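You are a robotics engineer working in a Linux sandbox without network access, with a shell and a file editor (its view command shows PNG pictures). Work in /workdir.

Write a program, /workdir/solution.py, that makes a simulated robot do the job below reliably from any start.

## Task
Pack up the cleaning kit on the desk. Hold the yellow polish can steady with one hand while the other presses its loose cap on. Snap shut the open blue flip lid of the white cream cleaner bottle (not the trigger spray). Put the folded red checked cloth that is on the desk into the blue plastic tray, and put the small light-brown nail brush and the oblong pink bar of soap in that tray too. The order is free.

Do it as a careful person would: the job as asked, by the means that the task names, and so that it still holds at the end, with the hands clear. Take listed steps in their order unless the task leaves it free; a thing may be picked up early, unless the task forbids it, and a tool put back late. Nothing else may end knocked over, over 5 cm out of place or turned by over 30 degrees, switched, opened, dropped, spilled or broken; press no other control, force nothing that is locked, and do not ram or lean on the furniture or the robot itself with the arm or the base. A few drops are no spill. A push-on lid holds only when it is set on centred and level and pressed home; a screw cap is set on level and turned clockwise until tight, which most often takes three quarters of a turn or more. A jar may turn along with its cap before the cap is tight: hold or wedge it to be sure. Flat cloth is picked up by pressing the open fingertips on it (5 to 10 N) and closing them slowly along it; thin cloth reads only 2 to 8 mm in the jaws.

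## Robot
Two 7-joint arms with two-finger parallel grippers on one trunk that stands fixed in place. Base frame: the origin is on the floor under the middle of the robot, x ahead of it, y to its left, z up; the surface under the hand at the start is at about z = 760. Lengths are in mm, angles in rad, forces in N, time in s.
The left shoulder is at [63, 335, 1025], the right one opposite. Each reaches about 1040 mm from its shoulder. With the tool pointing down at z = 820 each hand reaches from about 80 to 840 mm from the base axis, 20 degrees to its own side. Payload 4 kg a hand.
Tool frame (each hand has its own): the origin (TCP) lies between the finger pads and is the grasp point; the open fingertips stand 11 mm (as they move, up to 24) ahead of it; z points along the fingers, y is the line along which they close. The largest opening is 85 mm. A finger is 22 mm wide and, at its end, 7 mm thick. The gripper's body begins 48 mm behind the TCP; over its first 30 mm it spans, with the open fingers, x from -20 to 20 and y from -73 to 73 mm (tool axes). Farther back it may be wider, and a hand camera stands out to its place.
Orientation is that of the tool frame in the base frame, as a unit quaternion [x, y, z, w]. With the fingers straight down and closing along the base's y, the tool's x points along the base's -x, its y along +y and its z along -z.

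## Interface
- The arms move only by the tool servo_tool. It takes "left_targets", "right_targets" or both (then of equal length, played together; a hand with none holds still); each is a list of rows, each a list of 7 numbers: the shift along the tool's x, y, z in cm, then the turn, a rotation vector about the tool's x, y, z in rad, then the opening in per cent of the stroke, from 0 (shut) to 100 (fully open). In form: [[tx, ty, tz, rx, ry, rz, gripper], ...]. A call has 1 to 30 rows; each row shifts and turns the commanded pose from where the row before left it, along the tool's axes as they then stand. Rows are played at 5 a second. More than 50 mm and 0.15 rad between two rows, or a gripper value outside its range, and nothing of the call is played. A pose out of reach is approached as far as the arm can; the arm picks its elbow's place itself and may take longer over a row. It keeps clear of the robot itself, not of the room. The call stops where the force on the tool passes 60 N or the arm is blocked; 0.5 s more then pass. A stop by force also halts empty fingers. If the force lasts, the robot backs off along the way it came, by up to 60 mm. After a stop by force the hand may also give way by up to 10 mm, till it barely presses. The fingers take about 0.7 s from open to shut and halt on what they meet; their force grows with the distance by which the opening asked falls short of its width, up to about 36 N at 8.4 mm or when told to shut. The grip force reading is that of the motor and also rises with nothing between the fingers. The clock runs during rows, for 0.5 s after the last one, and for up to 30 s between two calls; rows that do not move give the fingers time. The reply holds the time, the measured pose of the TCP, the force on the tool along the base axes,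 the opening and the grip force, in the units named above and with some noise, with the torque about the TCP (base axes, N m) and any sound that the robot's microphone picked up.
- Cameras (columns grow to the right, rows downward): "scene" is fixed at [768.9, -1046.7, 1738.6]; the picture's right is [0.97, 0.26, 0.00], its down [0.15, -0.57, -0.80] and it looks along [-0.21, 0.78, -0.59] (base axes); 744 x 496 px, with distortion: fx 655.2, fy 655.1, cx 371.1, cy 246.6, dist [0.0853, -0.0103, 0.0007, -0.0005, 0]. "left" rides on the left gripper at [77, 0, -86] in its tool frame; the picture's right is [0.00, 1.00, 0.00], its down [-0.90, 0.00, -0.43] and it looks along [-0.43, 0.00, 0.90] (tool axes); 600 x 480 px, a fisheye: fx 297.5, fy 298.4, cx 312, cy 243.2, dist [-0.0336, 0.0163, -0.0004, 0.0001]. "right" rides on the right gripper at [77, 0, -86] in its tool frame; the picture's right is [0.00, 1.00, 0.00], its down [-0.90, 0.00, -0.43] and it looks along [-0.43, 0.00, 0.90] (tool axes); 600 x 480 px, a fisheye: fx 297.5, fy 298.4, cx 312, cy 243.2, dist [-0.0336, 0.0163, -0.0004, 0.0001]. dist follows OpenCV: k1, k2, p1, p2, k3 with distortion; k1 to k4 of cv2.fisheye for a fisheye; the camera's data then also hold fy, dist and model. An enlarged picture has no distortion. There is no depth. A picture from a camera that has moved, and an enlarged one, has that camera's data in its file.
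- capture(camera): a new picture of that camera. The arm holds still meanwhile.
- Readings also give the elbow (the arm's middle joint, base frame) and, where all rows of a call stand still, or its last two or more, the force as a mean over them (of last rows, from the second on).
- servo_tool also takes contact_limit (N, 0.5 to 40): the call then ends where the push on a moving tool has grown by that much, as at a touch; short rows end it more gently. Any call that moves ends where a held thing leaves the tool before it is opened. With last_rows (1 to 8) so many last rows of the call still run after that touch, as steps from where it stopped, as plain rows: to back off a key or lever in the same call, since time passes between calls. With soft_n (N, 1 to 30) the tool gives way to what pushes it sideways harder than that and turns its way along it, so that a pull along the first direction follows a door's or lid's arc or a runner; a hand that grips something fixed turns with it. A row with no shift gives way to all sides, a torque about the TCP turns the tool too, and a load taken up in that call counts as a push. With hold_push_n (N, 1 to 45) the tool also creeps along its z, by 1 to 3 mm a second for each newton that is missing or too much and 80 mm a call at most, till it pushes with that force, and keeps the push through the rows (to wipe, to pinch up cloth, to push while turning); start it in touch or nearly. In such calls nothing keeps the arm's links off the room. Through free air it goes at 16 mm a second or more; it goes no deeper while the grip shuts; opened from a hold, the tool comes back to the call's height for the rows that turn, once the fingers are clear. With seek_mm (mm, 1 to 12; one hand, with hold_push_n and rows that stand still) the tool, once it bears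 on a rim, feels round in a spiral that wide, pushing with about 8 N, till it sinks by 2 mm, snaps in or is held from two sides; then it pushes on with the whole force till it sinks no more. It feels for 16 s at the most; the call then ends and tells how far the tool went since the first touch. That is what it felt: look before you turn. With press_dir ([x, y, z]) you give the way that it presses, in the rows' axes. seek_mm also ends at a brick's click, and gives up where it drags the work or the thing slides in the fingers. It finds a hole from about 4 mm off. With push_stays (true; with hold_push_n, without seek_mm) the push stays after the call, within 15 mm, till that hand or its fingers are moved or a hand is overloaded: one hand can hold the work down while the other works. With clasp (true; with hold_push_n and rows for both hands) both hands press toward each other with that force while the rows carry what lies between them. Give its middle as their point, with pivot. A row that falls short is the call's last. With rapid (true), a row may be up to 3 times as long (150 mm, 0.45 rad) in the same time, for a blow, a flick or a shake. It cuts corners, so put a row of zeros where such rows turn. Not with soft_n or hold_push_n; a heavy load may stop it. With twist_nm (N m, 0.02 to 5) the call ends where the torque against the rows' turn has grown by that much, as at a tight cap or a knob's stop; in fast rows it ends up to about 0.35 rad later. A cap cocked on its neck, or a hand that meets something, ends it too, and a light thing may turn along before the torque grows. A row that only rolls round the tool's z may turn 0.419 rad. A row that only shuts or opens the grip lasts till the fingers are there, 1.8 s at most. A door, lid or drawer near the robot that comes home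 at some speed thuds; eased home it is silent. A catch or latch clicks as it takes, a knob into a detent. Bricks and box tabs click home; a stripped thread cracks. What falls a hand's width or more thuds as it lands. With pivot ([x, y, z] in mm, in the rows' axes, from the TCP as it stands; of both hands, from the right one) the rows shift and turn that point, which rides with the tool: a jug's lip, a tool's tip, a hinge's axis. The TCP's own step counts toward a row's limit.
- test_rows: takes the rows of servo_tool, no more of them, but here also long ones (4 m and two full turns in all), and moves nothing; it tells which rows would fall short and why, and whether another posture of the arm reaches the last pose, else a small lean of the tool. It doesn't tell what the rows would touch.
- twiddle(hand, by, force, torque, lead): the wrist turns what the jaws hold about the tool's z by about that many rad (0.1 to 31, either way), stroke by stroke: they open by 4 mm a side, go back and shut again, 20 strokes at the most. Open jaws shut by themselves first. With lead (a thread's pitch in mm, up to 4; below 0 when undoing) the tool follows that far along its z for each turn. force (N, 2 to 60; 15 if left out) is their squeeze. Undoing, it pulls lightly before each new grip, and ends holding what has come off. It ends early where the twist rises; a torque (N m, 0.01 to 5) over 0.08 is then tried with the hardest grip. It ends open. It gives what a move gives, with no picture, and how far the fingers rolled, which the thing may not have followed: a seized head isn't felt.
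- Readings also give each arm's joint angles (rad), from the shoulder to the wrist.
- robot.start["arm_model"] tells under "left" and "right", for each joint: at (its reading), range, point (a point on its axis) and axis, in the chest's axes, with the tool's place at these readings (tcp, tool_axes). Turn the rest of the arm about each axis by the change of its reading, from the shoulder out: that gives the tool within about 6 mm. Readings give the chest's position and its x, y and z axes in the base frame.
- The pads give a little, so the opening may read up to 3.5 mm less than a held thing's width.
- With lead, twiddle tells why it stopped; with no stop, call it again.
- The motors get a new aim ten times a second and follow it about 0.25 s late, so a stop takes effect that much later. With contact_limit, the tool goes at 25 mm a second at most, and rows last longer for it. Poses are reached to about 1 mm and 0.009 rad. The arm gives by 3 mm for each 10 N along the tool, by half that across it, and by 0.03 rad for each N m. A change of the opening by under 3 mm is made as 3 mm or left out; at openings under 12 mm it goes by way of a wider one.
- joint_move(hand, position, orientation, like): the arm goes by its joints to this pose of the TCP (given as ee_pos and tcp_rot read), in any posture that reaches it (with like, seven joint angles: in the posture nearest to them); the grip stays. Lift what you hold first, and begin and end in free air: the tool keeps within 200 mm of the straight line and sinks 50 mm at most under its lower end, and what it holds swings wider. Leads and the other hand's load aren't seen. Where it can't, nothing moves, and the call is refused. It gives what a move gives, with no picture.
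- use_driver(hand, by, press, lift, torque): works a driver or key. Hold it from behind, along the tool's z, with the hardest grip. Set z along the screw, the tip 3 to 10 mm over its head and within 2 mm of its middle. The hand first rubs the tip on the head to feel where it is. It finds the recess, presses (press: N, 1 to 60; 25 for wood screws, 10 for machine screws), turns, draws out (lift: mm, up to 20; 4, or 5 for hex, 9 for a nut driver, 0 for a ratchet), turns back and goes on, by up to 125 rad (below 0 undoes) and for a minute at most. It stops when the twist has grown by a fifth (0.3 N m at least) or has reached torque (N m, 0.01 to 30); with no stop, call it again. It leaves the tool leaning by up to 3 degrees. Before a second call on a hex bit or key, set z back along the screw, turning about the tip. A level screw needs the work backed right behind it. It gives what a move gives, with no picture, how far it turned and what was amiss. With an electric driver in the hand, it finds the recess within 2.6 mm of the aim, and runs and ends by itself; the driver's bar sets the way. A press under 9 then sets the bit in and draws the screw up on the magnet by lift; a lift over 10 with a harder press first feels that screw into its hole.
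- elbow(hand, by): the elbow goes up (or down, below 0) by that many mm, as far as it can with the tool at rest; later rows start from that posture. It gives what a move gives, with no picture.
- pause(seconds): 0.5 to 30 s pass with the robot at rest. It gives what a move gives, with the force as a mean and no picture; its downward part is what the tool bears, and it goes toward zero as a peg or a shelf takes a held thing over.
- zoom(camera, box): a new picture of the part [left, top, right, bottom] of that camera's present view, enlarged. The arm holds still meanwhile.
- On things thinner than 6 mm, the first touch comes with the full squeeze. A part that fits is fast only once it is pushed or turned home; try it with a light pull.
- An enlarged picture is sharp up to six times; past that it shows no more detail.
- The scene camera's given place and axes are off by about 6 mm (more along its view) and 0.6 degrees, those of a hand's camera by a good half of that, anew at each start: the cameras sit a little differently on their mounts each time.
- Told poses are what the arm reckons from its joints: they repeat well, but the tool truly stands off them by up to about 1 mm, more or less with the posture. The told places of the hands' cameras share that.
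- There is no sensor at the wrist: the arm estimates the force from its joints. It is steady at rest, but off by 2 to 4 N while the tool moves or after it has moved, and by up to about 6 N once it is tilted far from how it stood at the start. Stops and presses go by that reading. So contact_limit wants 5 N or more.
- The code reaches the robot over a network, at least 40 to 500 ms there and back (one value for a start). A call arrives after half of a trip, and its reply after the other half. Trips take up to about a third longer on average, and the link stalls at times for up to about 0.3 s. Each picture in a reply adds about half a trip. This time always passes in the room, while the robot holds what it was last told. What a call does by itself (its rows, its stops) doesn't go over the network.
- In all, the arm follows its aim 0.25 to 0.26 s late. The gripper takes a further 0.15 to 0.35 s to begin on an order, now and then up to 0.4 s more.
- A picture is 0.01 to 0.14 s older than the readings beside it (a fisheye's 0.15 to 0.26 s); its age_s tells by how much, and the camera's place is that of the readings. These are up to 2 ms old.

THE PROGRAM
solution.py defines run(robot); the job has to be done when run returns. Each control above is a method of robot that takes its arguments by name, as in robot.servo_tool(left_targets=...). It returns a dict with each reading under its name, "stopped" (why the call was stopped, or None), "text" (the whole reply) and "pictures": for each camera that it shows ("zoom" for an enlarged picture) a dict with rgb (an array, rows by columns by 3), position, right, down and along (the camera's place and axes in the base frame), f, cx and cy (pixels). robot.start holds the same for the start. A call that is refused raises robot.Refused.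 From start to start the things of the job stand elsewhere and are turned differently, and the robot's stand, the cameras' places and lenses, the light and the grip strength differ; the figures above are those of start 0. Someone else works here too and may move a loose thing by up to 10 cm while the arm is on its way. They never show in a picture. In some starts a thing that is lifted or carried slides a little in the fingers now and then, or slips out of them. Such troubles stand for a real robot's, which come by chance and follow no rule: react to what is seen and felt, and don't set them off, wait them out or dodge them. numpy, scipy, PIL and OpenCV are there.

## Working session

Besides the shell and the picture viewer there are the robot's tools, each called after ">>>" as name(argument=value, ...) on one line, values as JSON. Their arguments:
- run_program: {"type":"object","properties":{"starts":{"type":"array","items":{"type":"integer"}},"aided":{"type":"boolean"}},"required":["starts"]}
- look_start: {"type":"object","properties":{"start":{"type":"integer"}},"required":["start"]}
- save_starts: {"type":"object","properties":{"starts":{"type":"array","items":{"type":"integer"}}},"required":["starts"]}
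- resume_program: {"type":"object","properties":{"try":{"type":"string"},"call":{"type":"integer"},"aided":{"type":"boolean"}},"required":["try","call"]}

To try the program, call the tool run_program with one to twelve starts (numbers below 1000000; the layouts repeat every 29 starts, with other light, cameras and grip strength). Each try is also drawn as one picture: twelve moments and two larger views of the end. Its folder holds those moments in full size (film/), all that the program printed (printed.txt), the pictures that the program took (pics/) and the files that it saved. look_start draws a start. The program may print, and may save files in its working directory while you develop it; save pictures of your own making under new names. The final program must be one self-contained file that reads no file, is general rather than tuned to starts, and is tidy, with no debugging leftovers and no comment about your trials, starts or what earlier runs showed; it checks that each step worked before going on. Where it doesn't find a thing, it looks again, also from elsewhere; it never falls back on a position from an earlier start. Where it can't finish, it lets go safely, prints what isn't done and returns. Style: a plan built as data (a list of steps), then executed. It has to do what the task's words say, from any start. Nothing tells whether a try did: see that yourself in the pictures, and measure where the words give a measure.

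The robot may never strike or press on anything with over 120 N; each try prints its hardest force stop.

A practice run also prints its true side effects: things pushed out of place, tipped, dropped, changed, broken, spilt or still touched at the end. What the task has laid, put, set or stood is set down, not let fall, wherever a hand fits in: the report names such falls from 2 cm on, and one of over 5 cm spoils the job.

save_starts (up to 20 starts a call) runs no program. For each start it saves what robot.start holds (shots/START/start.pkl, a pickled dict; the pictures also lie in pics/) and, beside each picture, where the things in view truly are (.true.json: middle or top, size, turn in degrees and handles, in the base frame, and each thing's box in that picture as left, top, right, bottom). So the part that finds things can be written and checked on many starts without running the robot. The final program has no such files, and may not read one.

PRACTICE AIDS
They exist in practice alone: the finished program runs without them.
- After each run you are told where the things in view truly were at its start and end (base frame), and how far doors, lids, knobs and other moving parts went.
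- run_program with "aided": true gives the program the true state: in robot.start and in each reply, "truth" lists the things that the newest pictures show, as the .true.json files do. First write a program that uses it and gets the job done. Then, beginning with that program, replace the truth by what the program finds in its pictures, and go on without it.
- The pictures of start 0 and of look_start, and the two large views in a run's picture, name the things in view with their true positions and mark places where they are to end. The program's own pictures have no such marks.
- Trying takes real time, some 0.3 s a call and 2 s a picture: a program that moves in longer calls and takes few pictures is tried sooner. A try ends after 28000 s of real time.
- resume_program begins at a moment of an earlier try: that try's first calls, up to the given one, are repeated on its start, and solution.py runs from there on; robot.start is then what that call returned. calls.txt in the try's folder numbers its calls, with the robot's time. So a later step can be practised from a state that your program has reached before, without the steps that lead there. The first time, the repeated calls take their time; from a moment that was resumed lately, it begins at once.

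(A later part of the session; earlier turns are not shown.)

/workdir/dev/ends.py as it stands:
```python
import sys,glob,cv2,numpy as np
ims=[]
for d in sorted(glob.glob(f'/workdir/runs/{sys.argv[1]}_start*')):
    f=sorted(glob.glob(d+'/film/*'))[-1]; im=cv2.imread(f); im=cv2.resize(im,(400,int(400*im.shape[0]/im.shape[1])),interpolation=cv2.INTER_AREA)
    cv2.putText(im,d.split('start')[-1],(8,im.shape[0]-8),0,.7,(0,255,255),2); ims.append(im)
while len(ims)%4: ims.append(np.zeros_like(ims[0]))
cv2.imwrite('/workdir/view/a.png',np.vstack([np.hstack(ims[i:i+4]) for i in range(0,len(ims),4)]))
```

```bash
cd /workdir && cmp solution.py final_v4.py && echo same && ls dev && wc -l dev/p*.py final_v4.py && python3 dev/ends.py 048
```

```text
same
bf.py
bt.py
build.sh
c1.py
cl.sh
colstat.py
debug.py
drop.py
drops.py
e1.py
e2.py
e3.py
e4.py
e5.py
e6.py
e7.py
ed.py
ends.py
extremes.py
f.sh
final.py
handview.py
k1.py
knock.py
lib0.py
miss.py
only.py
p1_base.py
p2_vision.py
p3_arm.py
p4_clutter.py
p5_desk.py
p6_skills.py
probe1.py
probe2.py
probe3.py
probe4.py
probe5.py
probe6.py
pt2.py
pt3.py
pt4.py
pt5.py
pt6.py
ptest.py
pw.py
slide.py
tints.py
v1.py
v2.py
v3.py
v4.py
v5.py
v6.py
v7.py
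v8.py
v9.py
vlib.py
vt10.py
vt11.py
vt12.py
vt13.py
vt14.py
vt15.py
vt16.py
vt17.py
vt2.py
vt3.py
vt4.py
vt5.py
vt6.py
vt7.py
vt8.py
vt9.py
vtest0.py
vtest1.py
vtest2.py
ye1.py
ye2.py
ye3.py
ye4.py
ye5.py
ye6.py
ye7.py
   263 dev/p1_base.py
   393 dev/p2_vision.py
   167 dev/p3_arm.py
    47 dev/p4_clutter.py
   242 dev/p5_desk.py
   812 dev/p6_skills.py
    11 dev/probe1.py
     6 dev/probe2.py
    16 dev/probe3.py
    14 dev/probe4.py
     8 dev/probe5.py
    13 dev/probe6.py
     9 dev/pt2.py
    19 dev/pt3.py
    16 dev/pt4.py
    29 dev/pt5.py
    21 dev/pt6.py
    57 dev/ptest.py
    35 dev/pw.py
  1802 final_v4.py
  3980 total
```

View /workdir/view/a.png

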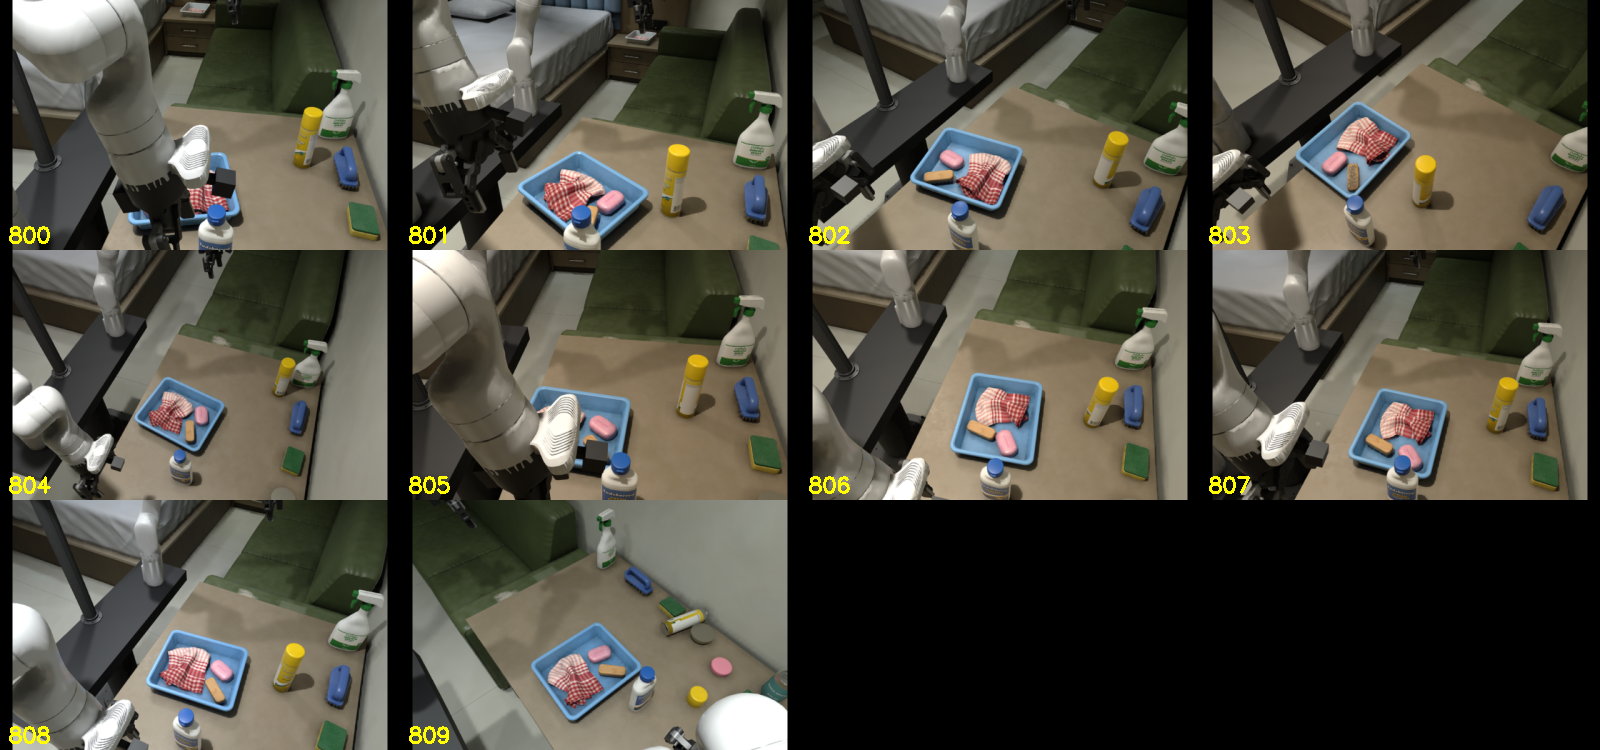

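```bash
cd /workdir && cat dev/p6_skills.py
```

```text
# --------------------------------------------------------------------------- taking and setting down

HELD_WIDTHS = {"soap": (25, 63), "brush": (29, 41), "cap": (49, 60), "can": (52, 61), "cloth": (1.5, 40)}
PRESSES = (12, 20, 28, 36, 45, 54)
OPENINGS = {"soap": STROKE, "brush": 72}
EASY_PITCH = {"soap": 55, "brush": 28}  # in degrees; held more aslant, it tends to swing in the fingers


def approach(grasps, farthest=90):
    return [grasps, grasps.backed(farthest / 2), grasps.backed(farthest)]


def picking(grasps):
    return approach(grasps) + [grasps.raised(45)]


def holds(arm, kind):
    low, high = HELD_WIDTHS[kind]
    return low < arm.width < high


def check_hold(arm, kind):
    if not holds(arm, kind):
        raise Trouble(f"the {kind} is not in the {arm.side} hand, whose jaws read {arm.width:.0f} mm")


def lift(desk, arm, thing, height):
    """Raise the thing that the jaws have shut on, and check that it comes along."""
    check_hold(arm, thing.kind)
    arm.held, arm.load, arm.source = thing.kind, filling(thing, arm.pose), arm.pose
    del desk.things[thing.kind]
    desk.unsure.add(thing.kind)
    desk.handled.add(thing.kind)
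    arm.move(arm.pose.raised(height), step=15)
    check_hold(arm, thing.kind)


def lower_to_touch(arm, height):
    """Sink until something bears the load, expected with the TCP at this height; tells whether it does.
    An early touch counts only if it comes again, and a miss only once the tool has got well below."""
    for _ in range(4):
        top = arm.pose.p[2]
        touched = arm.sink(max(top - height, 0) + 10, 6, step=3)
        now = arm.pose.p[2]
        if (now < height + 3 or top - now < 3) if touched else now < height - 5:
            break
    return touched


def release(arm, opening):
    arm.grip(opening)
    arm.held = arm.load = None


def take(desk, arm, kind, grasp, opening):
    desk.close_in(arm, kind, grasp, (90, 45))
    arm.grip(opening)
    lift(desk, arm, desk.things[kind], 45)


def transfer(desk, arm, kind, grasp, opening, goal):
    """Take a thing by this grasp, set it down on the desk with the tool at another pose, and draw back."""
    desk.park(desk.other(arm))
    take(desk, arm, kind, grasp, opening)
    desk.travel(arm, goal.raised(45))
    lower_to_touch(arm, goal.p[2] + 3)
    check_hold(arm, kind)
    release(arm, STROKE)
    arm.move(arm.pose.backed(90), step=15)


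def free_spots(desk, kind, height, room):
    """Points at this height over the desk that have this much room round them for a thing."""
    spots = level(DESK + height, (420, 860), (-400, 420), 40).reshape(-1, 3)
    gaps = desk.clearance(stacked(*spots.T, 0)[:, None], (kind,))
    return spots[(gaps > room) & (desk.clutter.edge_distance(spots) > 90)]


def press_home(arm, forces):
    """Press down harder and harder until something is heard to snap; tells whether it was."""
    down = -UP @ arm.pose.R
    for force in forces:
        if arm.snapped:
            break
        if force <= MOST_PUSH:
            arm.play([arm.row()] * 6, hold_push_n=force, press_dir=down.tolist())
        else:
            step = down * force * GIVE / 8
            arm.play([arm.row(step)] * 8 + [arm.row()] * 3 + [arm.row(-step)] * 8)
    return arm.snapped


def tip_on(point, R, lead=0.0):
    """Poses that put the lowest edge of the shut fingertips on a point; lead picks a place along that edge."""
    edge = stacked(-11 * np.tanh(30 * R[..., 2, 0]), lead, fingertip(0))
    return Pose(point - (R @ edge[..., None])[..., 0], R)


def hand_off(arm):
    arm.move(arm.pose.raised(65), step=15)
    arm.grip(STROKE)


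# --------------------------------------------------------------------------- holding the can

CAN_GRIP = 118.0                        # the height over its foot at which it is held


def carries(cost, arm, hold):
    return [(cost + 3 + far / 50, arm, hold, spin(2, rad(way)) @ [far, 0, 0])
            for far in (45, 90, 140, 200) for way in range(0, 360, 30)]


def can_options(desk):
    """Options (cost, arm, grasp, shift) for holding and carrying the can; once it is held, for carrying it on."""
    foot, options = desk.things["can"].foot, []
    for side, arm in desk.arms.items():
        if arm.held == "can":
            return carries(0, arm, arm.pose)
        headings = bearing(side, foot) + rad(np.arange(-72, 73, 12))
        holds = turned_about(foot + CAN_GRIP * UP, facing(headings, rad(85)))
        costs = desk.rate(side, approach(holds, 120), STROKE, ("can",), wrist=LEVEL)
        for i in np.flatnonzero(np.isfinite(costs)):
            options += [(costs[i], arm, holds[i], np.zeros(3)), *carries(costs[i], arm, holds[i])]
    return options


def can_plan(desk, price, limit=np.inf):
    """The best of those options under a limit, where price(arm, pose, can) is the cost of ending up there."""
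    can, best = desk.things["can"], (np.inf,)
    for cost, arm, hold, shift in sorted(can_options(desk), key=cost_of):
        if cost < limit and can_way_is_clear(desk, arm, hold, shift):
            stretch = max(posture(arm.side, hold.shifted(shift))[2] - 680, 0) / 8
            total = cost + stretch + price(arm, hold.shifted(shift), replace(can, foot=can.foot + shift))
            if total < limit:
                best, limit = (total, arm, hold, shift), total
    return best


def can_way_is_clear(desk, arm, hold, shift, least=12):
    """Whether the can may be carried by this shift, and the hand then be drawn back from it."""
    if not shift.any():
        return True
    way = hold.toward(hold.shifted(shift), 9)
    gaps = desk.clearance(arm_balls(arm.side, way.raised(6), STROKE, filling(desk.things["can"], hold)), ("can",))
    return (np.isfinite(strain(arm.side, way[1:], LEVEL)).all() and gaps.min() > min(least, gaps[0] - 1)
            and desk.clutter.edge_distance(way.p)[-1] > 50 and retreat(desk, arm, way[-1], least) >= 60)


def retreat(desk, arm, hold, least=4):
    """How far the open hand can back away from the can."""
    way = hold.toward(hold.backed(120), 9)
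    clear = desk.clearance(arm_balls(arm.side, way, STROKE), ("can", "cap")) > least
    return 15 * np.cumprod(clear[1:]).sum()


def note_can(desk, arm):
    desk.things["can"] = Thing("can", np.array([*arm.pose.p[:2], DESK]), capped="can" in desk.fastened)


def take_can(desk, arm, hold):
    desk.park(desk.other(arm))
    desk.close_in(arm, "can", hold, (120, 60))
    arm.grip(0)
    check_hold(arm, "can")
    arm.held = "can"
    note_can(desk, arm)


def carry_can(desk, arm, shift):
    """Carry the can just clear of the desk and stand it down again, still held."""
    if not shift.any():
        return
    start = arm.pose
    if desk.can_home is None:
        desk.can_home = desk.things["can"].foot
    arm.move(start.raised(7), start.raised(7).shifted(shift), step=10)
    note_can(desk, arm)
    lower_to_touch(arm, start.p[2])
    check_hold(arm, "can")


def carry_can_home(desk, arm):
    """Carry the held can straight back toward where it first stood, as far as the way is clear."""
    if desk.can_home is not None:
        shifts = np.linspace(desk.can_home - desk.things["can"].foot, 0, 8)
        carry_can(desk, arm, next(each for each in shifts if can_way_is_clear(desk, arm, arm.pose, each, 4)))


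def leave_can(desk, arm):
    """Let go and draw back.  A can that has left the fingers may have fallen, and has to be looked for."""
    note_can(desk, arm)
    if not holds(arm, "can"):
        desk.unsure.add("can")
        desk.handled.add("can")
    release(arm, STROKE)
    arm.move(arm.pose.backed(retreat(desk, arm, arm.pose)), step=15)


# --------------------------------------------------------------------------- making room for a grasp

def with_room(desk, planner):
    """The cheapest of a planner's options (cost, arm, pose, ...), after standing the can aside if it is in the way."""
    def best():
        return min(planner(), key=cost_of, default=(np.inf,))

    choice = best()
    if choice[0] < 3 or "can" not in desk.things or desk.things["can"].tipped:
        return choice
    can = desk.things.pop("can")
    freer = best()
    desk.things["can"] = can
    if choice[0] <= freer[0] + 3:
        return choice
    balls = np.vstack([arm_balls(freer[1].side, pose, STROKE) for pose in approach(freer[2])])

    def in_the_way(arm, pose, can):
        return 0 if (distance(can, balls[:, :3]) - balls[:, 3]).min() > 30 else np.inf

    plan = can_plan(desk, in_the_way)
    if not np.isfinite(plan[0]):
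        return choice
    _, holder, hold, shift = plan
    take_can(desk, holder, hold)
    carry_can(desk, holder, shift)
    leave_can(desk, holder)
    return best()


def touch_top(desk, thing, shift=0.0):
    """Let shut fingertips down on a thing's top, with room to shift them; returns the arm, and whether they met it."""
    asides = [0, -55, 70] if thing.kind == "can" else [0, -9, 9]
    pitch, heading, aside = grid(rad([0, 15, 30, 45]), rad(np.arange(0, 360, 15)), asides)
    tops = tip_on(thing.placed(stacked(0, aside, thing.size[2])), facing(heading, pitch))

    def options():
        for side, arm in desk.arms.items():
            cost = desk.rate(side, [tops.raised(60), tops, tops.shifted(shift)], 0, (thing.kind,), least=2)
            cost += desk.rate(side, [tops.raised(60)], STROKE) + pitch + 1.5 * np.abs(aside) / max(asides)
            yield cost.min(), arm, tops[np.argmin(cost)]

    arm, top = cheapest([with_room(desk, options)], f"the {thing.kind} is out of reach")
    desk.park(desk.other(arm))
    desk.travel(arm, top.raised(60))
    arm.grip(0)
    return arm, lower_to_touch(arm, top.p[2])


def drag_clear(desk, kind):
    """Slide a thing that no grasp reaches out to where it has more room, by its top or, if that is open, by its rim."""
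    thing = desk.things[kind]
    far, way = grid([30, 55, 80, 110], rad(np.arange(0, 360, 15)))
    shifts = far[:, None] * spin(2, thing.yaw + way)[..., 0]
    balls = filling(thing, Pose(-8 * UP, np.eye(3)))
    gaps = desk.clearance(balls + np.linspace(0, stacked(*shifts.T, 0), 8)[:, :, None], (kind,))
    rolls = (np.abs(np.cos(way)) > {"cap": 0.55, "can": 0.1}.get(kind, 1)) & (thing.tipped > 0)
    inland = desk.clutter.edge_distance(thing.foot + shifts) > 70
    clear = (gaps.min(axis=0) > min(gaps[0, 0] - 1, 5)) & inland & ~rolls
    cost = np.maximum(70 - gaps[-1], 0) / 5 + far / 50 + np.maximum(thing.foot[0] + shifts[:, 0] - 760, 0) / 15
    shift, = cheapest(zip(cost[clear], shifts[clear]), f"no grasp reaches the {kind}")
    arm, touched = touch_top(desk, thing, shift)
    pressing = {"hold_push_n": 12 if kind == "can" else 7, "press_dir": (-UP @ arm.pose.R).tolist()}
    arm.follow([arm.pose.shifted(shift)], 6, **(pressing if touched else {"contact_limit": 10}))
    hand_off(arm)
    desk.things[kind] = replace(thing, foot=thing.foot + shift)
    raise Moved(f"the {kind} had to be drawn out first")


def within_reach(desk, kind, planner):
    """A planner's best choice of grasp on a thing; where there is none, the thing is drawn out for another try."""
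    cost, *choice = with_room(desk, planner)
    if not np.isfinite(cost):
        desk.handled.add(kind)
        drag_clear(desk, kind)
    return choice


# --------------------------------------------------------------------------- a can that has slipped from the fingers

def can_grips(can):
    """Grasps from above on the lying can, in its own axes, and a price for each.  Only over its top end
    is there room for the hand to lean toward its camera."""
    heading, pitch, bank, along = grid([-90, 90], [-45, -30, 0, 15, 30, 45], [-24, -12, 0, 12, 24], [70, CAN_GRIP])
    points = stacked(0, can.size[1] / 2 - along, 0) - 9 * facing(rad(heading), 0, rad(bank))[..., 2]
    fits = (pitch >= 0) | ((heading < 0) & (along == CAN_GRIP))
    grips = Pose(points @ TIPS[1], TIPS[1].T @ facing(rad(heading), rad(pitch), rad(bank)))
    return grips[fits], ((bank / 16) ** 2 + (along < CAN_GRIP))[fits]


def gripping(grips, cans):
    """The tool's poses for these grasps, one row for each of these cans."""
    frames = Pose(np.array([can.middle for can in cans]), np.array([can.axes @ TIPS[can.tipped] for can in cans]))
    return Pose(frames.carry(grips.p), frames.R[:, None] @ grips.R)


def fallen_can_moves(desk):
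    """Options (cost, arm, grasp, last pose, the can as it will be) for standing the fallen can up or,
    at a higher cost, for laying it down where that can be done."""
    can, spots = desk.things["can"], free_spots(desk, "can", 30, 120) - 30 * UP
    if not len(spots):
        raise Trouble("there is no room to stand the can up")
    grips, price = can_grips(can)
    grasps = gripping(grips, [can])[0]
    ends = [[replace(can, foot=spot, yaw=yaw, tipped=tipped) for spot in spots for yaw in rad(np.arange(0, 360, 30))]
            for tipped in (0, 1)]
    goals = [gripping(grips, cans) for cans in ends]
    costs = {side: [desk.rate(side, approach(poses), STROKE, ("can",)) for poses in goals] for side in SIDES}
    afterward = np.min([lying + standing.min(axis=0) for standing, lying in costs.values()], axis=(0, 2))
    for side, arm in desk.arms.items():
        taking = price + desk.rate(side, picking(grasps), STROKE, ("can",))
        for cans, poses, setting, rest in zip(ends, goals, costs[side], (0, 10 + afterward[:, None])):
            way = np.linalg.norm(poses.p - grasps.p, axis=-1) / 150 + np.linalg.norm(poses.R - grasps.R, axis=(2, 3))
            cost = taking + way + setting + rest
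            end, grip = np.unravel_index(np.argmin(cost), cost.shape)
            yield cost.min(), arm, grasps[grip], poses[end, grip], cans[end]


def right_can(desk):
    """Stand the can up again if it has fallen over."""
    for _ in range(3):
        if desk.things["can"].tipped:
            arm, grasp, goal, can = within_reach(desk, "can", partial(fallen_can_moves, desk))
            transfer(desk, arm, "can", grasp, 0, goal)
            desk.things["can"] = can
            desk.inspect(arm, "can")
    if desk.things["can"].tipped:
        raise Trouble("the can can't be stood up")


def off_home(desk, can):
    return 0 if desk.can_home is None else np.linalg.norm(can.foot - desk.can_home)


def can_is_home(desk):
    return "can" not in desk.unsure and not desk.things["can"].tipped and off_home(desk, desk.things["can"]) < 40


def return_can(desk):
    """Stand the can up and carry it back toward where it first stood."""
    right_can(desk)
    limit = off_home(desk, desk.things["can"]) / 4
    if not can_is_home(desk):
        plan = can_plan(desk, lambda arm, pose, can: off_home(desk, can) / 4, limit)
        holder, hold, shift = cheapest([plan], "the can can't be brought nearer its place")
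        take_can(desk, holder, hold)
        carry_can(desk, holder, shift)
        carry_can_home(desk, holder)
        leave_can(desk, holder)


# --------------------------------------------------------------------------- the flip lid

def lid_stroke(bottle, R, angles):
< truncated lines 357-477 >
    hang = 170 + np.linalg.norm((grasp.p - desk.things["cloth"].foot)[:2])
    desk.park(desk.other(arm))
    desk.travel(arm, grasp.backed(130))
    for back in (50, 0):
        if "cloth" not in desk.handled:  # one look can't place a rumpled cloth
            desk.confirm(arm, "cloth", 40)
        arm.creep(grasp.backed(back))
    if not lower_to_touch(arm, DESK + 16):
        raise Trouble("the fingertips did not meet the cloth")
    pinch(arm)
    grasp = Pose(np.array([*arm.pose.p[:2], DESK + 34]), arm.pose.R)
    cloth = Thing("cloth", np.array([*arm.pose.p[:2], DESK]), grasp.attitude()[0], extent=GATHERED)
    lift(desk, arm, cloth, hang)
    pose, laid = carry_to_tray(desk, arm, cloth, grasp, 50, hang + 15)
    arm.follow([pose], 15, contact_limit=8)
    check_hold(arm, "cloth")
    leave_in_tray(desk, arm, laid, 50)


def bar_grasps(desk, thing):
    """The best option (cost, arm, grasp) across an oblong thing, if there is any.  The jaws may stand
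    askew to it: it turns to them as they shut."""
    width, height = thing.size[1], thing.size[2] - (15 if thing.kind == "soap" else 11)
    flip, skew, pitch, bank, slide = grid([0, 180], range(-27, 28, 9), [0, 12, 24, 34, 44, 54],
                                          [-8, 0, 8], [-14, 0, 14])
    R = facing(thing.yaw + rad(flip + skew), rad(pitch), rad(bank))
    tips = np.array([(x, y, fingertip(width)) for x in (-10, 10) for y in (-width / 2 - 6, width / 2 + 6)])
    short = 2 - height - (R[:, 2] @ tips.T).min(axis=1)
    grasps = Pose(thing.placed(stacked(slide, 0, height)), R).backed((short / -R[:, 2, 2])[:, None])
    price = (skew / 18) ** 2 + np.abs(bank) / 5 + np.abs(slide) / 7 + (pitch / EASY_PITCH[thing.kind]) ** 2
    options = []
    for side, arm in desk.arms.items():
        cost = price + desk.rate(side, picking(grasps), OPENINGS[thing.kind], (thing.kind,))
        for tilt in np.unique(pitch):
            best = np.argmin(np.where(pitch == tilt, cost, np.inf))
            if pitch[best] == tilt:
                options.append((cost[best], arm, grasps[best]))
    for option in sorted(options, key=cost_of):
        if np.isfinite(option[0]) and np.isfinite(berth(desk, option[1].side, thing, option[2], width + 14)[0]):
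            return [option]
    return []


def stow_bar(desk, kind):
    """Take the soap or the brush and set it down on the tray's floor."""
    arm, grasp = within_reach(desk, kind, partial(bar_grasps, desk, desk.things[kind]))
    desk.park(desk.other(arm))
    arm.grip(OPENINGS[kind])
    grasp = desk.close_in(arm, kind, grasp, (90, 40))
    arm.grip(0)
    thing = desk.things[kind]
    thing = replace(thing, yaw=thing.yaw + wrapped(grasp.attitude()[0] - thing.yaw, math.pi))
    lift(desk, arm, thing, 45)
    opening = arm.width + 14
    pose, laid = carry_to_tray(desk, arm, thing, grasp, opening, OVER_RIM + SAGS[kind])
    arm.follow([pose.raised(20)], 5, contact_limit=10)
    lower_to_touch(arm, pose.p[2])
    leave_in_tray(desk, arm, laid, opening)


# --------------------------------------------------------------------------- the cap

CAP_GRIP = 34.0                         # the height over its rim at which it is held for capping
CAP_TURN = 30.0                         # and the height at which it is held for moving, however it lies
CAP_SQUEEZE = 47.0                      # an opening that holds the thin cap without crushing it
AWKWARD = 12                            # a cost of capping over which the cap is first stood elsewhere
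# Pairs of pitches, in degrees, at which the cap may be taken and set down.
QUARTER_TURNS = [(-45, 30), (-30, 45), (-15, 58)]
NO_TURNS = [(pitch, pitch) for pitch in (-15, 0, 15, 30, 45)]


def cap_is_upright(desk):
    """Feel for the closed end on top of the cap."""
    cap = desk.things["cap"]
    if cap.tipped:
        return False
    arm, touched = touch_top(desk, cap)
    hand_off(arm)
    return touched


def cap_spots(desk):
    return free_spots(desk, "cap", CAP_TURN, 75)


def best_spot(desk, side, spots, pitches):
    """The best option (cost, spot, heading) for reaching one of these spots at all these pitches."""
    index, heading = grid(np.arange(len(spots)), rad(np.arange(0, 360, 20)))
    stages = [stage for pitch in pitches for stage in approach(Pose(spots[index], facing(heading, pitch)))]
    far = np.linalg.norm(spots[index] - desk.things["cap"].foot, axis=1)
    cost = desk.rate(side, stages, STROKE, ("cap",)) + far / 200
    return min(zip(cost, spots[index], heading), key=cost_of, default=(np.inf, None, None))


def cap_moves(desk, spots, turns, closed=None):
    """Options (cost, arm, grasp, last pose) for taking the cap at one pitch and setting it down on a spot
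    at another.  The end toward the camera rises as the pitch grows."""
    cap = desk.things["cap"]
    headings = rad(np.arange(0, 360, 9))
    skew = np.abs(wrapped(headings - cap.yaw - math.pi / 2, math.pi)) * cap.tipped
    for (side, arm), pitches in itertools.product(desk.arms.items(), rad(turns)):
        spot_cost, spot, heading = best_spot(desk, side, spots, pitches)
        for first, second in (pitches, pitches[::-1]) if np.isfinite(spot_cost) else ():
            grasps = turned_about(cap.foot + CAP_TURN * UP, facing(headings, first))
            cost = spot_cost + (skew / 0.3) ** 2 + desk.rate(side, picking(grasps), STROKE, ("cap",))
            wrong_way = closed is not None and np.cos(headings - closed) * (second - first) < 0
            cost[(skew > 0.5) | wrong_way] = np.inf
            yield cost.min(), arm, grasps[np.argmin(cost)], Pose(spot, facing(heading, second))


def move_cap(desk, spots, turns, closed=None):
    """Set the cap down on one of these spots.  Takes and returns the heading of a lying cap's closed
    end, where that is known."""
    stood = not desk.things["cap"].tipped
    arm, grasp, goal = within_reach(desk, "cap", partial(cap_moves, desk, spots, turns, closed))
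    transfer(desk, arm, "cap", grasp, CAP_SQUEEZE, goal)
    heading, pitch = goal.attitude()
    laid = stood and abs(pitch - grasp.attitude()[1]) > rad(45)
    desk.things["cap"] = Thing("cap", goal.p - CAP_TURN * UP, heading + math.pi / 2, tipped=int(laid))
    lies = desk.inspect(arm, "cap").tipped and laid
    return heading + math.pi * (pitch < grasp.attitude()[1]) if lies else None


def right_cap(desk):
    """Stand a cap that may have fallen over on its rim again."""
    closed = None
    for _ in range(5):
        if cap_is_upright(desk):
            return
        closed = move_cap(desk, cap_spots(desk), QUARTER_TURNS, closed)
    raise Trouble("the cap can't be stood on its rim")


def capping(desk, side, can, holder_balls):
    """The cost of the best way to cap the held can, the grasp on the cap and the pose that seats it."""
    heading, pitch = np.meshgrid(rad(np.arange(0, 360, 15)), rad([0, 12, 22, 31, 39, 46]))
    R = facing(heading.ravel(), pitch.ravel())
    picks = turned_about(desk.things["cap"].foot + CAP_GRIP * UP, R)
    seats = picks.shifted(can.foot + CAP_SEAT * UP - desk.things["cap"].foot)
    seat_cost = desk.rate(side, [seats, seats.raised(55)], STROKE, ("cap", "can"), holder_balls).reshape(pitch.shape)
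    if not np.isfinite(seat_cost).any():
        return np.inf, None, None
    can_balls = np.column_stack([can.foot + np.array(FILLINGS["can"])[:, :3], np.array(FILLINGS["can"])[:, 3] - 6])
    pick_cost = desk.rate(side, picking(picks), STROKE, ("cap", "can"),
                          np.vstack([holder_balls, can_balls])).reshape(pitch.shape)
    total = pick_cost.min(axis=1) + seat_cost.min(axis=1) + (pitch[:, 0] / rad(40)) ** 2
    row = np.argmin(total)
    pick, seat = (row * pitch.shape[1] + np.argmin(cost[row]) for cost in (pick_cost, seat_cost))
    return total[row], picks[pick], seats[seat]


def capping_plan(desk, limit=np.inf):
    """The best option (cost, arm, grasp, shift) for holding the can while the other hand caps it."""
    def price(arm, pose, can):
        return cost_of(capping(desk, desk.other(arm).side, can, arm_balls(arm.side, pose, SIZES["can"][0])))

    return can_plan(desk, price, limit)


def handier_spots(desk, limit):
    """The spots from which capping would cost least, if that is less than this."""
    cap, spots, costs = desk.things["cap"], cap_spots(desk), []
    for spot in spots:
        desk.things["cap"] = Thing("cap", spot - CAP_TURN * UP)
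        costs.append(cost_of(capping_plan(desk, limit)))
        limit = min(limit, costs[-1] + 1)
    desk.things["cap"] = cap
    return spots[np.less(costs, limit)]


def present_can(desk, holder, shift):
    """Carry the held can by the planned shift, and further if the other hand still can't cap it there.
    Returns the grasp on the cap and the pose that seats it."""
    complaint = "the cap can't be brought to the can"
    for _ in range(3):
        carry_can(desk, holder, shift)
        cost, grasp, seat = capping(desk, desk.other(holder).side, desk.things["can"], holder.balls())
        if np.isfinite(cost):
            return grasp, seat
        *_, shift = cheapest([capping_plan(desk)], complaint)
    raise Trouble(complaint)


def centre_cap(desk, holder, capper):
    """Steer the cap over the can by the holding hand's camera; returns how far it has to sink."""
    hang = -CAP_GRIP * UP
    for _ in range(5):
        check_hold(capper, "cap")
        view = desk.look(holder)
        seat = yellow_edge(view, desk.things["can"].foot + BAND[1] * UP, begins=False) + (CAP_SEAT - BAND[1]) * UP
        hang = yellow_edge(view, capper.pose.p + hang, begins=True) - capper.pose.p
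        way = seat - capper.pose.p - hang
        if np.linalg.norm(way[:2]) < 1.6:
            return -way[2]
        capper.move(capper.pose.shifted(way * [1, 1, 0]), step=5)
    raise Trouble("the cap can't be centred over the can")


def set_cap_on(desk, holder, capper, seat):
    """Let the held cap down over the can's dome until it sits on its seat."""
    desk.travel(capper, seat.raised(55))
    for _ in range(3):
        capper.move(Pose(np.array([*capper.pose.p[:2], seat.p[2] + 37]), seat.R), step=8)
        seated = capper.pose.p[2] - centre_cap(desk, holder, capper)
        capper.snapped = False
        if lower_to_touch(capper, seated) and capper.pose.p[2] < seated + 6:
            return check_hold(capper, "cap")
    capper.move(capper.pose.raised(40), step=8)
    raise Trouble("the cap does not sit down on the can")


def press_cap(desk, capper):
    """Press the cap by its sides and, if that is not enough, on its top.  If it won't snap on, take it off again."""
    seated, load = capper.pose, capper.load
    if press_home(capper, PRESSES[:2]):
        desk.fastened.add("can")
    release(capper, STROKE)
    capper.move(seated.raised(55), step=12)
    if "can" not in desk.fastened:
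        capper.grip(0)
        top = tip_on(desk.things["can"].foot + (CAP_SEAT + SIZES["cap"][2]) * UP, seated.R)
        capper.move(top.raised(15), step=10)
        if lower_to_touch(capper, top.p[2]) and press_home(capper, PRESSES[1:]):
            desk.fastened.add("can")
        capper.move(top.raised(40), step=12)
        capper.grip(STROKE)
    if "can" not in desk.fastened:
        capper.creep(seated)
        capper.grip(CAP_SQUEEZE)
        capper.held, capper.load = "cap", load
        capper.move(seated.raised(55), step=8)
        raise Trouble("the cap did not snap on")


def cap_can(desk):
    """Hold the can with one hand; with the other set the cap on and press it home."""
    right_can(desk)
    if "cap" in desk.handled:
        right_cap(desk)
    plan = capping_plan(desk)
    spots = handier_spots(desk, cost_of(plan) - 3) if cost_of(plan) > AWKWARD else ()
    if len(spots):
        move_cap(desk, spots, NO_TURNS)
        right_cap(desk)
        plan = capping_plan(desk)
    holder, hold, shift = cheapest([plan], "the can can't be held where it is needed")
    capper = desk.other(holder)
    take_can(desk, holder, hold)
    grasp, seat = present_can(desk, holder, shift)
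    take(desk, capper, "cap", grasp, CAP_SQUEEZE)
    set_cap_on(desk, holder, capper, seat)
    press_cap(desk, capper)
    desk.park(capper)
    carry_can_home(desk, holder)
    leave_can(desk, holder)


# --------------------------------------------------------------------------- the job

def get_ready(desk):
    """Turn both hands' cameras toward the desk and take stock of it."""
    for side, pose in LOOKOUTS[:2]:
        desk.arms[side].swing(pose)
    desk.survey(KINDS)


def put_back(desk, arm):
    """Bring the held thing over the place it was taken from."""
    desk.travel(arm, arm.source.raised(170 if arm.held == "cloth" else 45))


def let_go(desk, arm):
    """After trouble: set down whatever is held, and open the jaws clear of it."""
    if arm.held == "can" and arm.load is None:
        leave_can(desk, arm)
    if arm.held and holds(arm, arm.held):
        attempt(desk, put_back, arm)
    if arm.held and holds(arm, arm.held):
        lower_to_touch(arm, arm.source.p[2])
        release(arm, arm.width + 20)
        arm.move(arm.pose.raised(70), step=15)
    release(arm, STROKE)


@dataclass
class Step:
    what: str
    needs: tuple                        # the things whose places it has to know
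    do: callable
    done: callable


def stowing(kind, name, do):
    return Step(f"put the {name} in the tray", (kind, "tray"), do, partial(in_tray, kind=kind))


PLAN = [
    Step("look over the desk", (), get_ready, lambda desk: desk.clutter is not None),
    Step("snap the flip lid shut", ("bottle",), shut_lid, lambda desk: "bottle" in desk.fastened),
    stowing("cloth", "cloth", stow_cloth),
    stowing("soap", "soap", partial(stow_bar, kind="soap")),
    stowing("brush", "nail brush", partial(stow_bar, kind="brush")),
    Step("press the cap on the can", ("can", "cap"), cap_can, lambda desk: "can" in desk.fastened),
    Step("leave the can standing in its place", ("can",), return_can, can_is_home),
]
ROUNDS, TRIES = 2, 4


def attempt(desk, action, subject):
    """Returns the trouble that the action ran into, if any."""
    try:
        return action(desk, subject)
    except (Trouble, desk.robot.Refused) as trouble:
        print(trouble)
        return trouble


def carry_out(desk, step):
    desk.locate(step.needs)
    if not step.done(desk):
        step.do(desk)


def run(robot):
    desk = Desk(robot)
    for step in PLAN * ROUNDS:
        for _ in range(TRIES):
            trouble = None if step.done(desk) else attempt(desk, carry_out, step)
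            if trouble:
                desk.unsure.update(() if isinstance(trouble, Moved) else step.needs)
                for arm in sorted(desk.arms.values(), key=lambda each: each.held == "can"):
                    attempt(desk, let_go, arm)
    for arm in desk.arms.values():
        attempt(desk, Desk.park, arm)
    undone = [step.what for step in PLAN if not step.done(desk)]
    print("Not done: " + "; ".join(undone) if undone else "All done.")
```

```bash
cd /workdir && sed -n 355,480p dev/p6_skills.py
```

```text
def lid_stroke(bottle, R, angles):
    """Poses whose fingertips lie on the back of the lid when it stands open by these angles.  They
    work outward from its middle to its front as it comes down."""
    lead = -7 * np.sign(R[..., 1] @ bottle.axes[:, 0])
    levers = np.interp(angles, rad([0, 45]), [36, 29])
    return [tip_on(bottle.placed(HINGE + spin(1, angle) @ [-lever, 0, LID_TOP + 3]), R, lead)
            for angle, lever in zip(angles, levers)]


def shut_lid(desk):
    """Swing the lid over with the shut fingertips and press it until it clicks."""
    arm = desk.nearer_arm("bottle")
    desk.park(desk.other(arm))
    bottle = desk.inspect(arm, "bottle")
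    angles = np.linspace(min(max(bottle.lid + rad(32), rad(112)), rad(170)), 0, 12)
    R = facing(*grid(bottle.yaw + rad([90, -90]), rad([0, 15, 30])))
    stroke = lid_stroke(bottle, R, angles)
    cost = desk.rate(arm.side, [stroke[0].raised(55), stroke[0], stroke[-1]], 0, ("bottle",), desk.other(arm).balls())
    R, = cheapest(zip(cost + 2 * R[:, 2, 0], R), "the flip lid is out of reach")
    stroke = lid_stroke(bottle, R, angles)
    desk.travel(arm, stroke[0].raised(55))
    desk.confirm(arm, "bottle", 10)
    arm.grip(0)
    arm.creep(stroke[0])
    arm.snapped = False
    arm.follow(stroke[1:], 3, contact_limit=15)
    clicked = arm.pose.gap(stroke[-1])[0] < 8 and press_home(arm, PRESSES)
    hand_off(arm)
    if desk.inspect(arm, "bottle").lid < rad(40) and clicked:
        desk.fastened.add("bottle")


# --------------------------------------------------------------------------- filling the tray

FLOOR = 3.0                             # the tray's floor stands this far over the desk
OVER_RIM = 70.0                         # a height over that floor which clears the rim
GATHERED = (170, 135, 42)               # size of the cloth once it has been pinched up and set down


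def in_tray(desk, kind):
    if kind in desk.unsure or "tray" not in desk.things:
        return False
    thing = desk.things[kind]
    return plan_distance(desk.things["tray"].local(thing.foot), TRAY_FLOOR, 12) < (-45 if kind == "cloth" else -5)


def berth(desk, side, thing, grasp, opening, near=None):
    """The best place in the tray for a thing that is taken by this grasp, if need be near an earlier
    choice: its cost, the tool's pose and the thing as it will lie."""
    tray = desk.things["tray"]
    heading, pitch = grasp.attitude()
    x, y, yaw = grid(np.arange(-102, 103, 12.0), np.arange(-80, 81, 10.0), tray.yaw + rad(np.arange(0, 360, 15)))
    feet = tray.placed(stacked(x, y, FLOOR))
    edges = Pose(feet, spin(2, yaw)).carry(ring(*thing.size[:2], thing.corner, 10)[::2])
    room = -plan_distance(tray.local(edges), TRAY_FLOOR, 12).max(axis=1)
    x, y, yaw, feet, edges, room = (each[room > 0] for each in (x, y, yaw, feet, edges, room))
    poses = Pose(feet + spin(2, yaw - heading) @ (grasp.p - thing.foot), facing(yaw, pitch))
    stages = [poses, poses.raised(OVER_RIM + SAGS[thing.kind])]
    cost = desk.rate(side, stages, opening, (thing.kind, "cloth"), least=4)
    cost += np.maximum(8 - room, 0) / 8 - np.abs(x) / 40 + np.abs(y) / (30 if thing.kind == "cloth" else -60)
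    for kind in ("cloth", "soap", "brush"):
        if kind != thing.kind and kind in desk.things:
            gap = distance(desk.things[kind], np.concatenate([edges, feet[:, None]], axis=1)).min(axis=1)
            cost += np.maximum(12 - gap, 0) / 3 + np.where((gap < 3) & ("cloth" not in (kind, thing.kind)), np.inf, 0)
    far, angle = (near or grasp).gap(poses)
    best = np.argmin(cost + (far / 100 + angle) * (1 if near else 0.1))
    return cost[best], poses[best], replace(thing, foot=feet[best], yaw=thing.yaw + yaw[best] - heading)


def carry_to_tray(desk, arm, thing, grasp, opening, height):
    """Bring the held thing to this height over its place in the tray; returns the pose to set it down at."""
    pose = None
    for _ in range(4):
        tray = desk.things["tray"]
        pose, laid = cheapest([berth(desk, arm.side, thing, grasp, opening, pose)], f"no room for the {thing.kind}")
        desk.travel(arm, pose.raised(height))
        check_hold(arm, thing.kind)
        seen = desk.sight("tray", [desk.look(each) for each in desk.arms.values()])
        if np.linalg.norm(seen.foot - tray.foot) < 8 and abs(wrapped(seen.yaw - tray.yaw, math.pi)) < 0.06:
            return pose, laid
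    raise Trouble("the tray does not stay put")


def leave_in_tray(desk, arm, laid, opening):
    """Let go, rise and see where the thing lies."""
    release(arm, opening)
    arm.move(arm.pose.raised(75), step=15)
    desk.things[laid.kind] = laid
    arm.grip(STROKE)
    desk.inspect(arm, laid.kind)


def cloth_pinch(desk):
    """The best arm and pinch: in the cloth's middle, or as near it as leaves the fingers room."""
    cloth = desk.things["cloth"]
    x, y, turn = grid(*[np.arange(-75, 76, 15)] * 2, rad(np.arange(0, 360, 15)))
    spots = stacked(x, y, 45)
    on = plan_distance(spots, np.divide(cloth.size[:2], 2), 40) < -22
    grasps = Pose(cloth.placed(spots[on]), facing(cloth.yaw + turn[on], 0))
    price = (np.hypot(x, y) / 15 + 2 * np.abs(np.sin(2 * turn)))[on]
    options = []
    for side, arm in desk.arms.items():
        cost = price + desk.rate(side, approach(grasps, 120) + [grasps.raised(-30)], STROKE, ("cloth",), least=15)
        options += zip(cost + np.linalg.norm(cloth.foot - shoulder(side)) / 200, itertools.repeat(arm), grasps)
    return cheapest(options, "the cloth is out of reach")


def pinch(arm):
    """Shut the fingers slowly while their tips bear on the cloth; where they lose it, press again and go on."""
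    for _ in range(6):
        arm.asked = min(arm.width, STROKE)
        arm.play([arm.row()] * 3, hold_push_n=8)
        rows = []
        for arm.asked in np.linspace(arm.asked, 0, int(arm.asked / 4) + 2)[1:]:
            rows.append(arm.row())
        if not arm.play(rows + rows[-1:] * 3, hold_push_n=8):
            return


def stow_cloth(desk):
    """Pinch the cloth up and let it down into one end of the tray."""
    arm, grasp = cloth_pinch(desk)
    hang = 170 + np.linalg.norm((grasp.p - desk.things["cloth"].foot)[:2])
    desk.park(desk.other(arm))
    desk.travel(arm, grasp.backed(130))
    for back in (50, 0):
```

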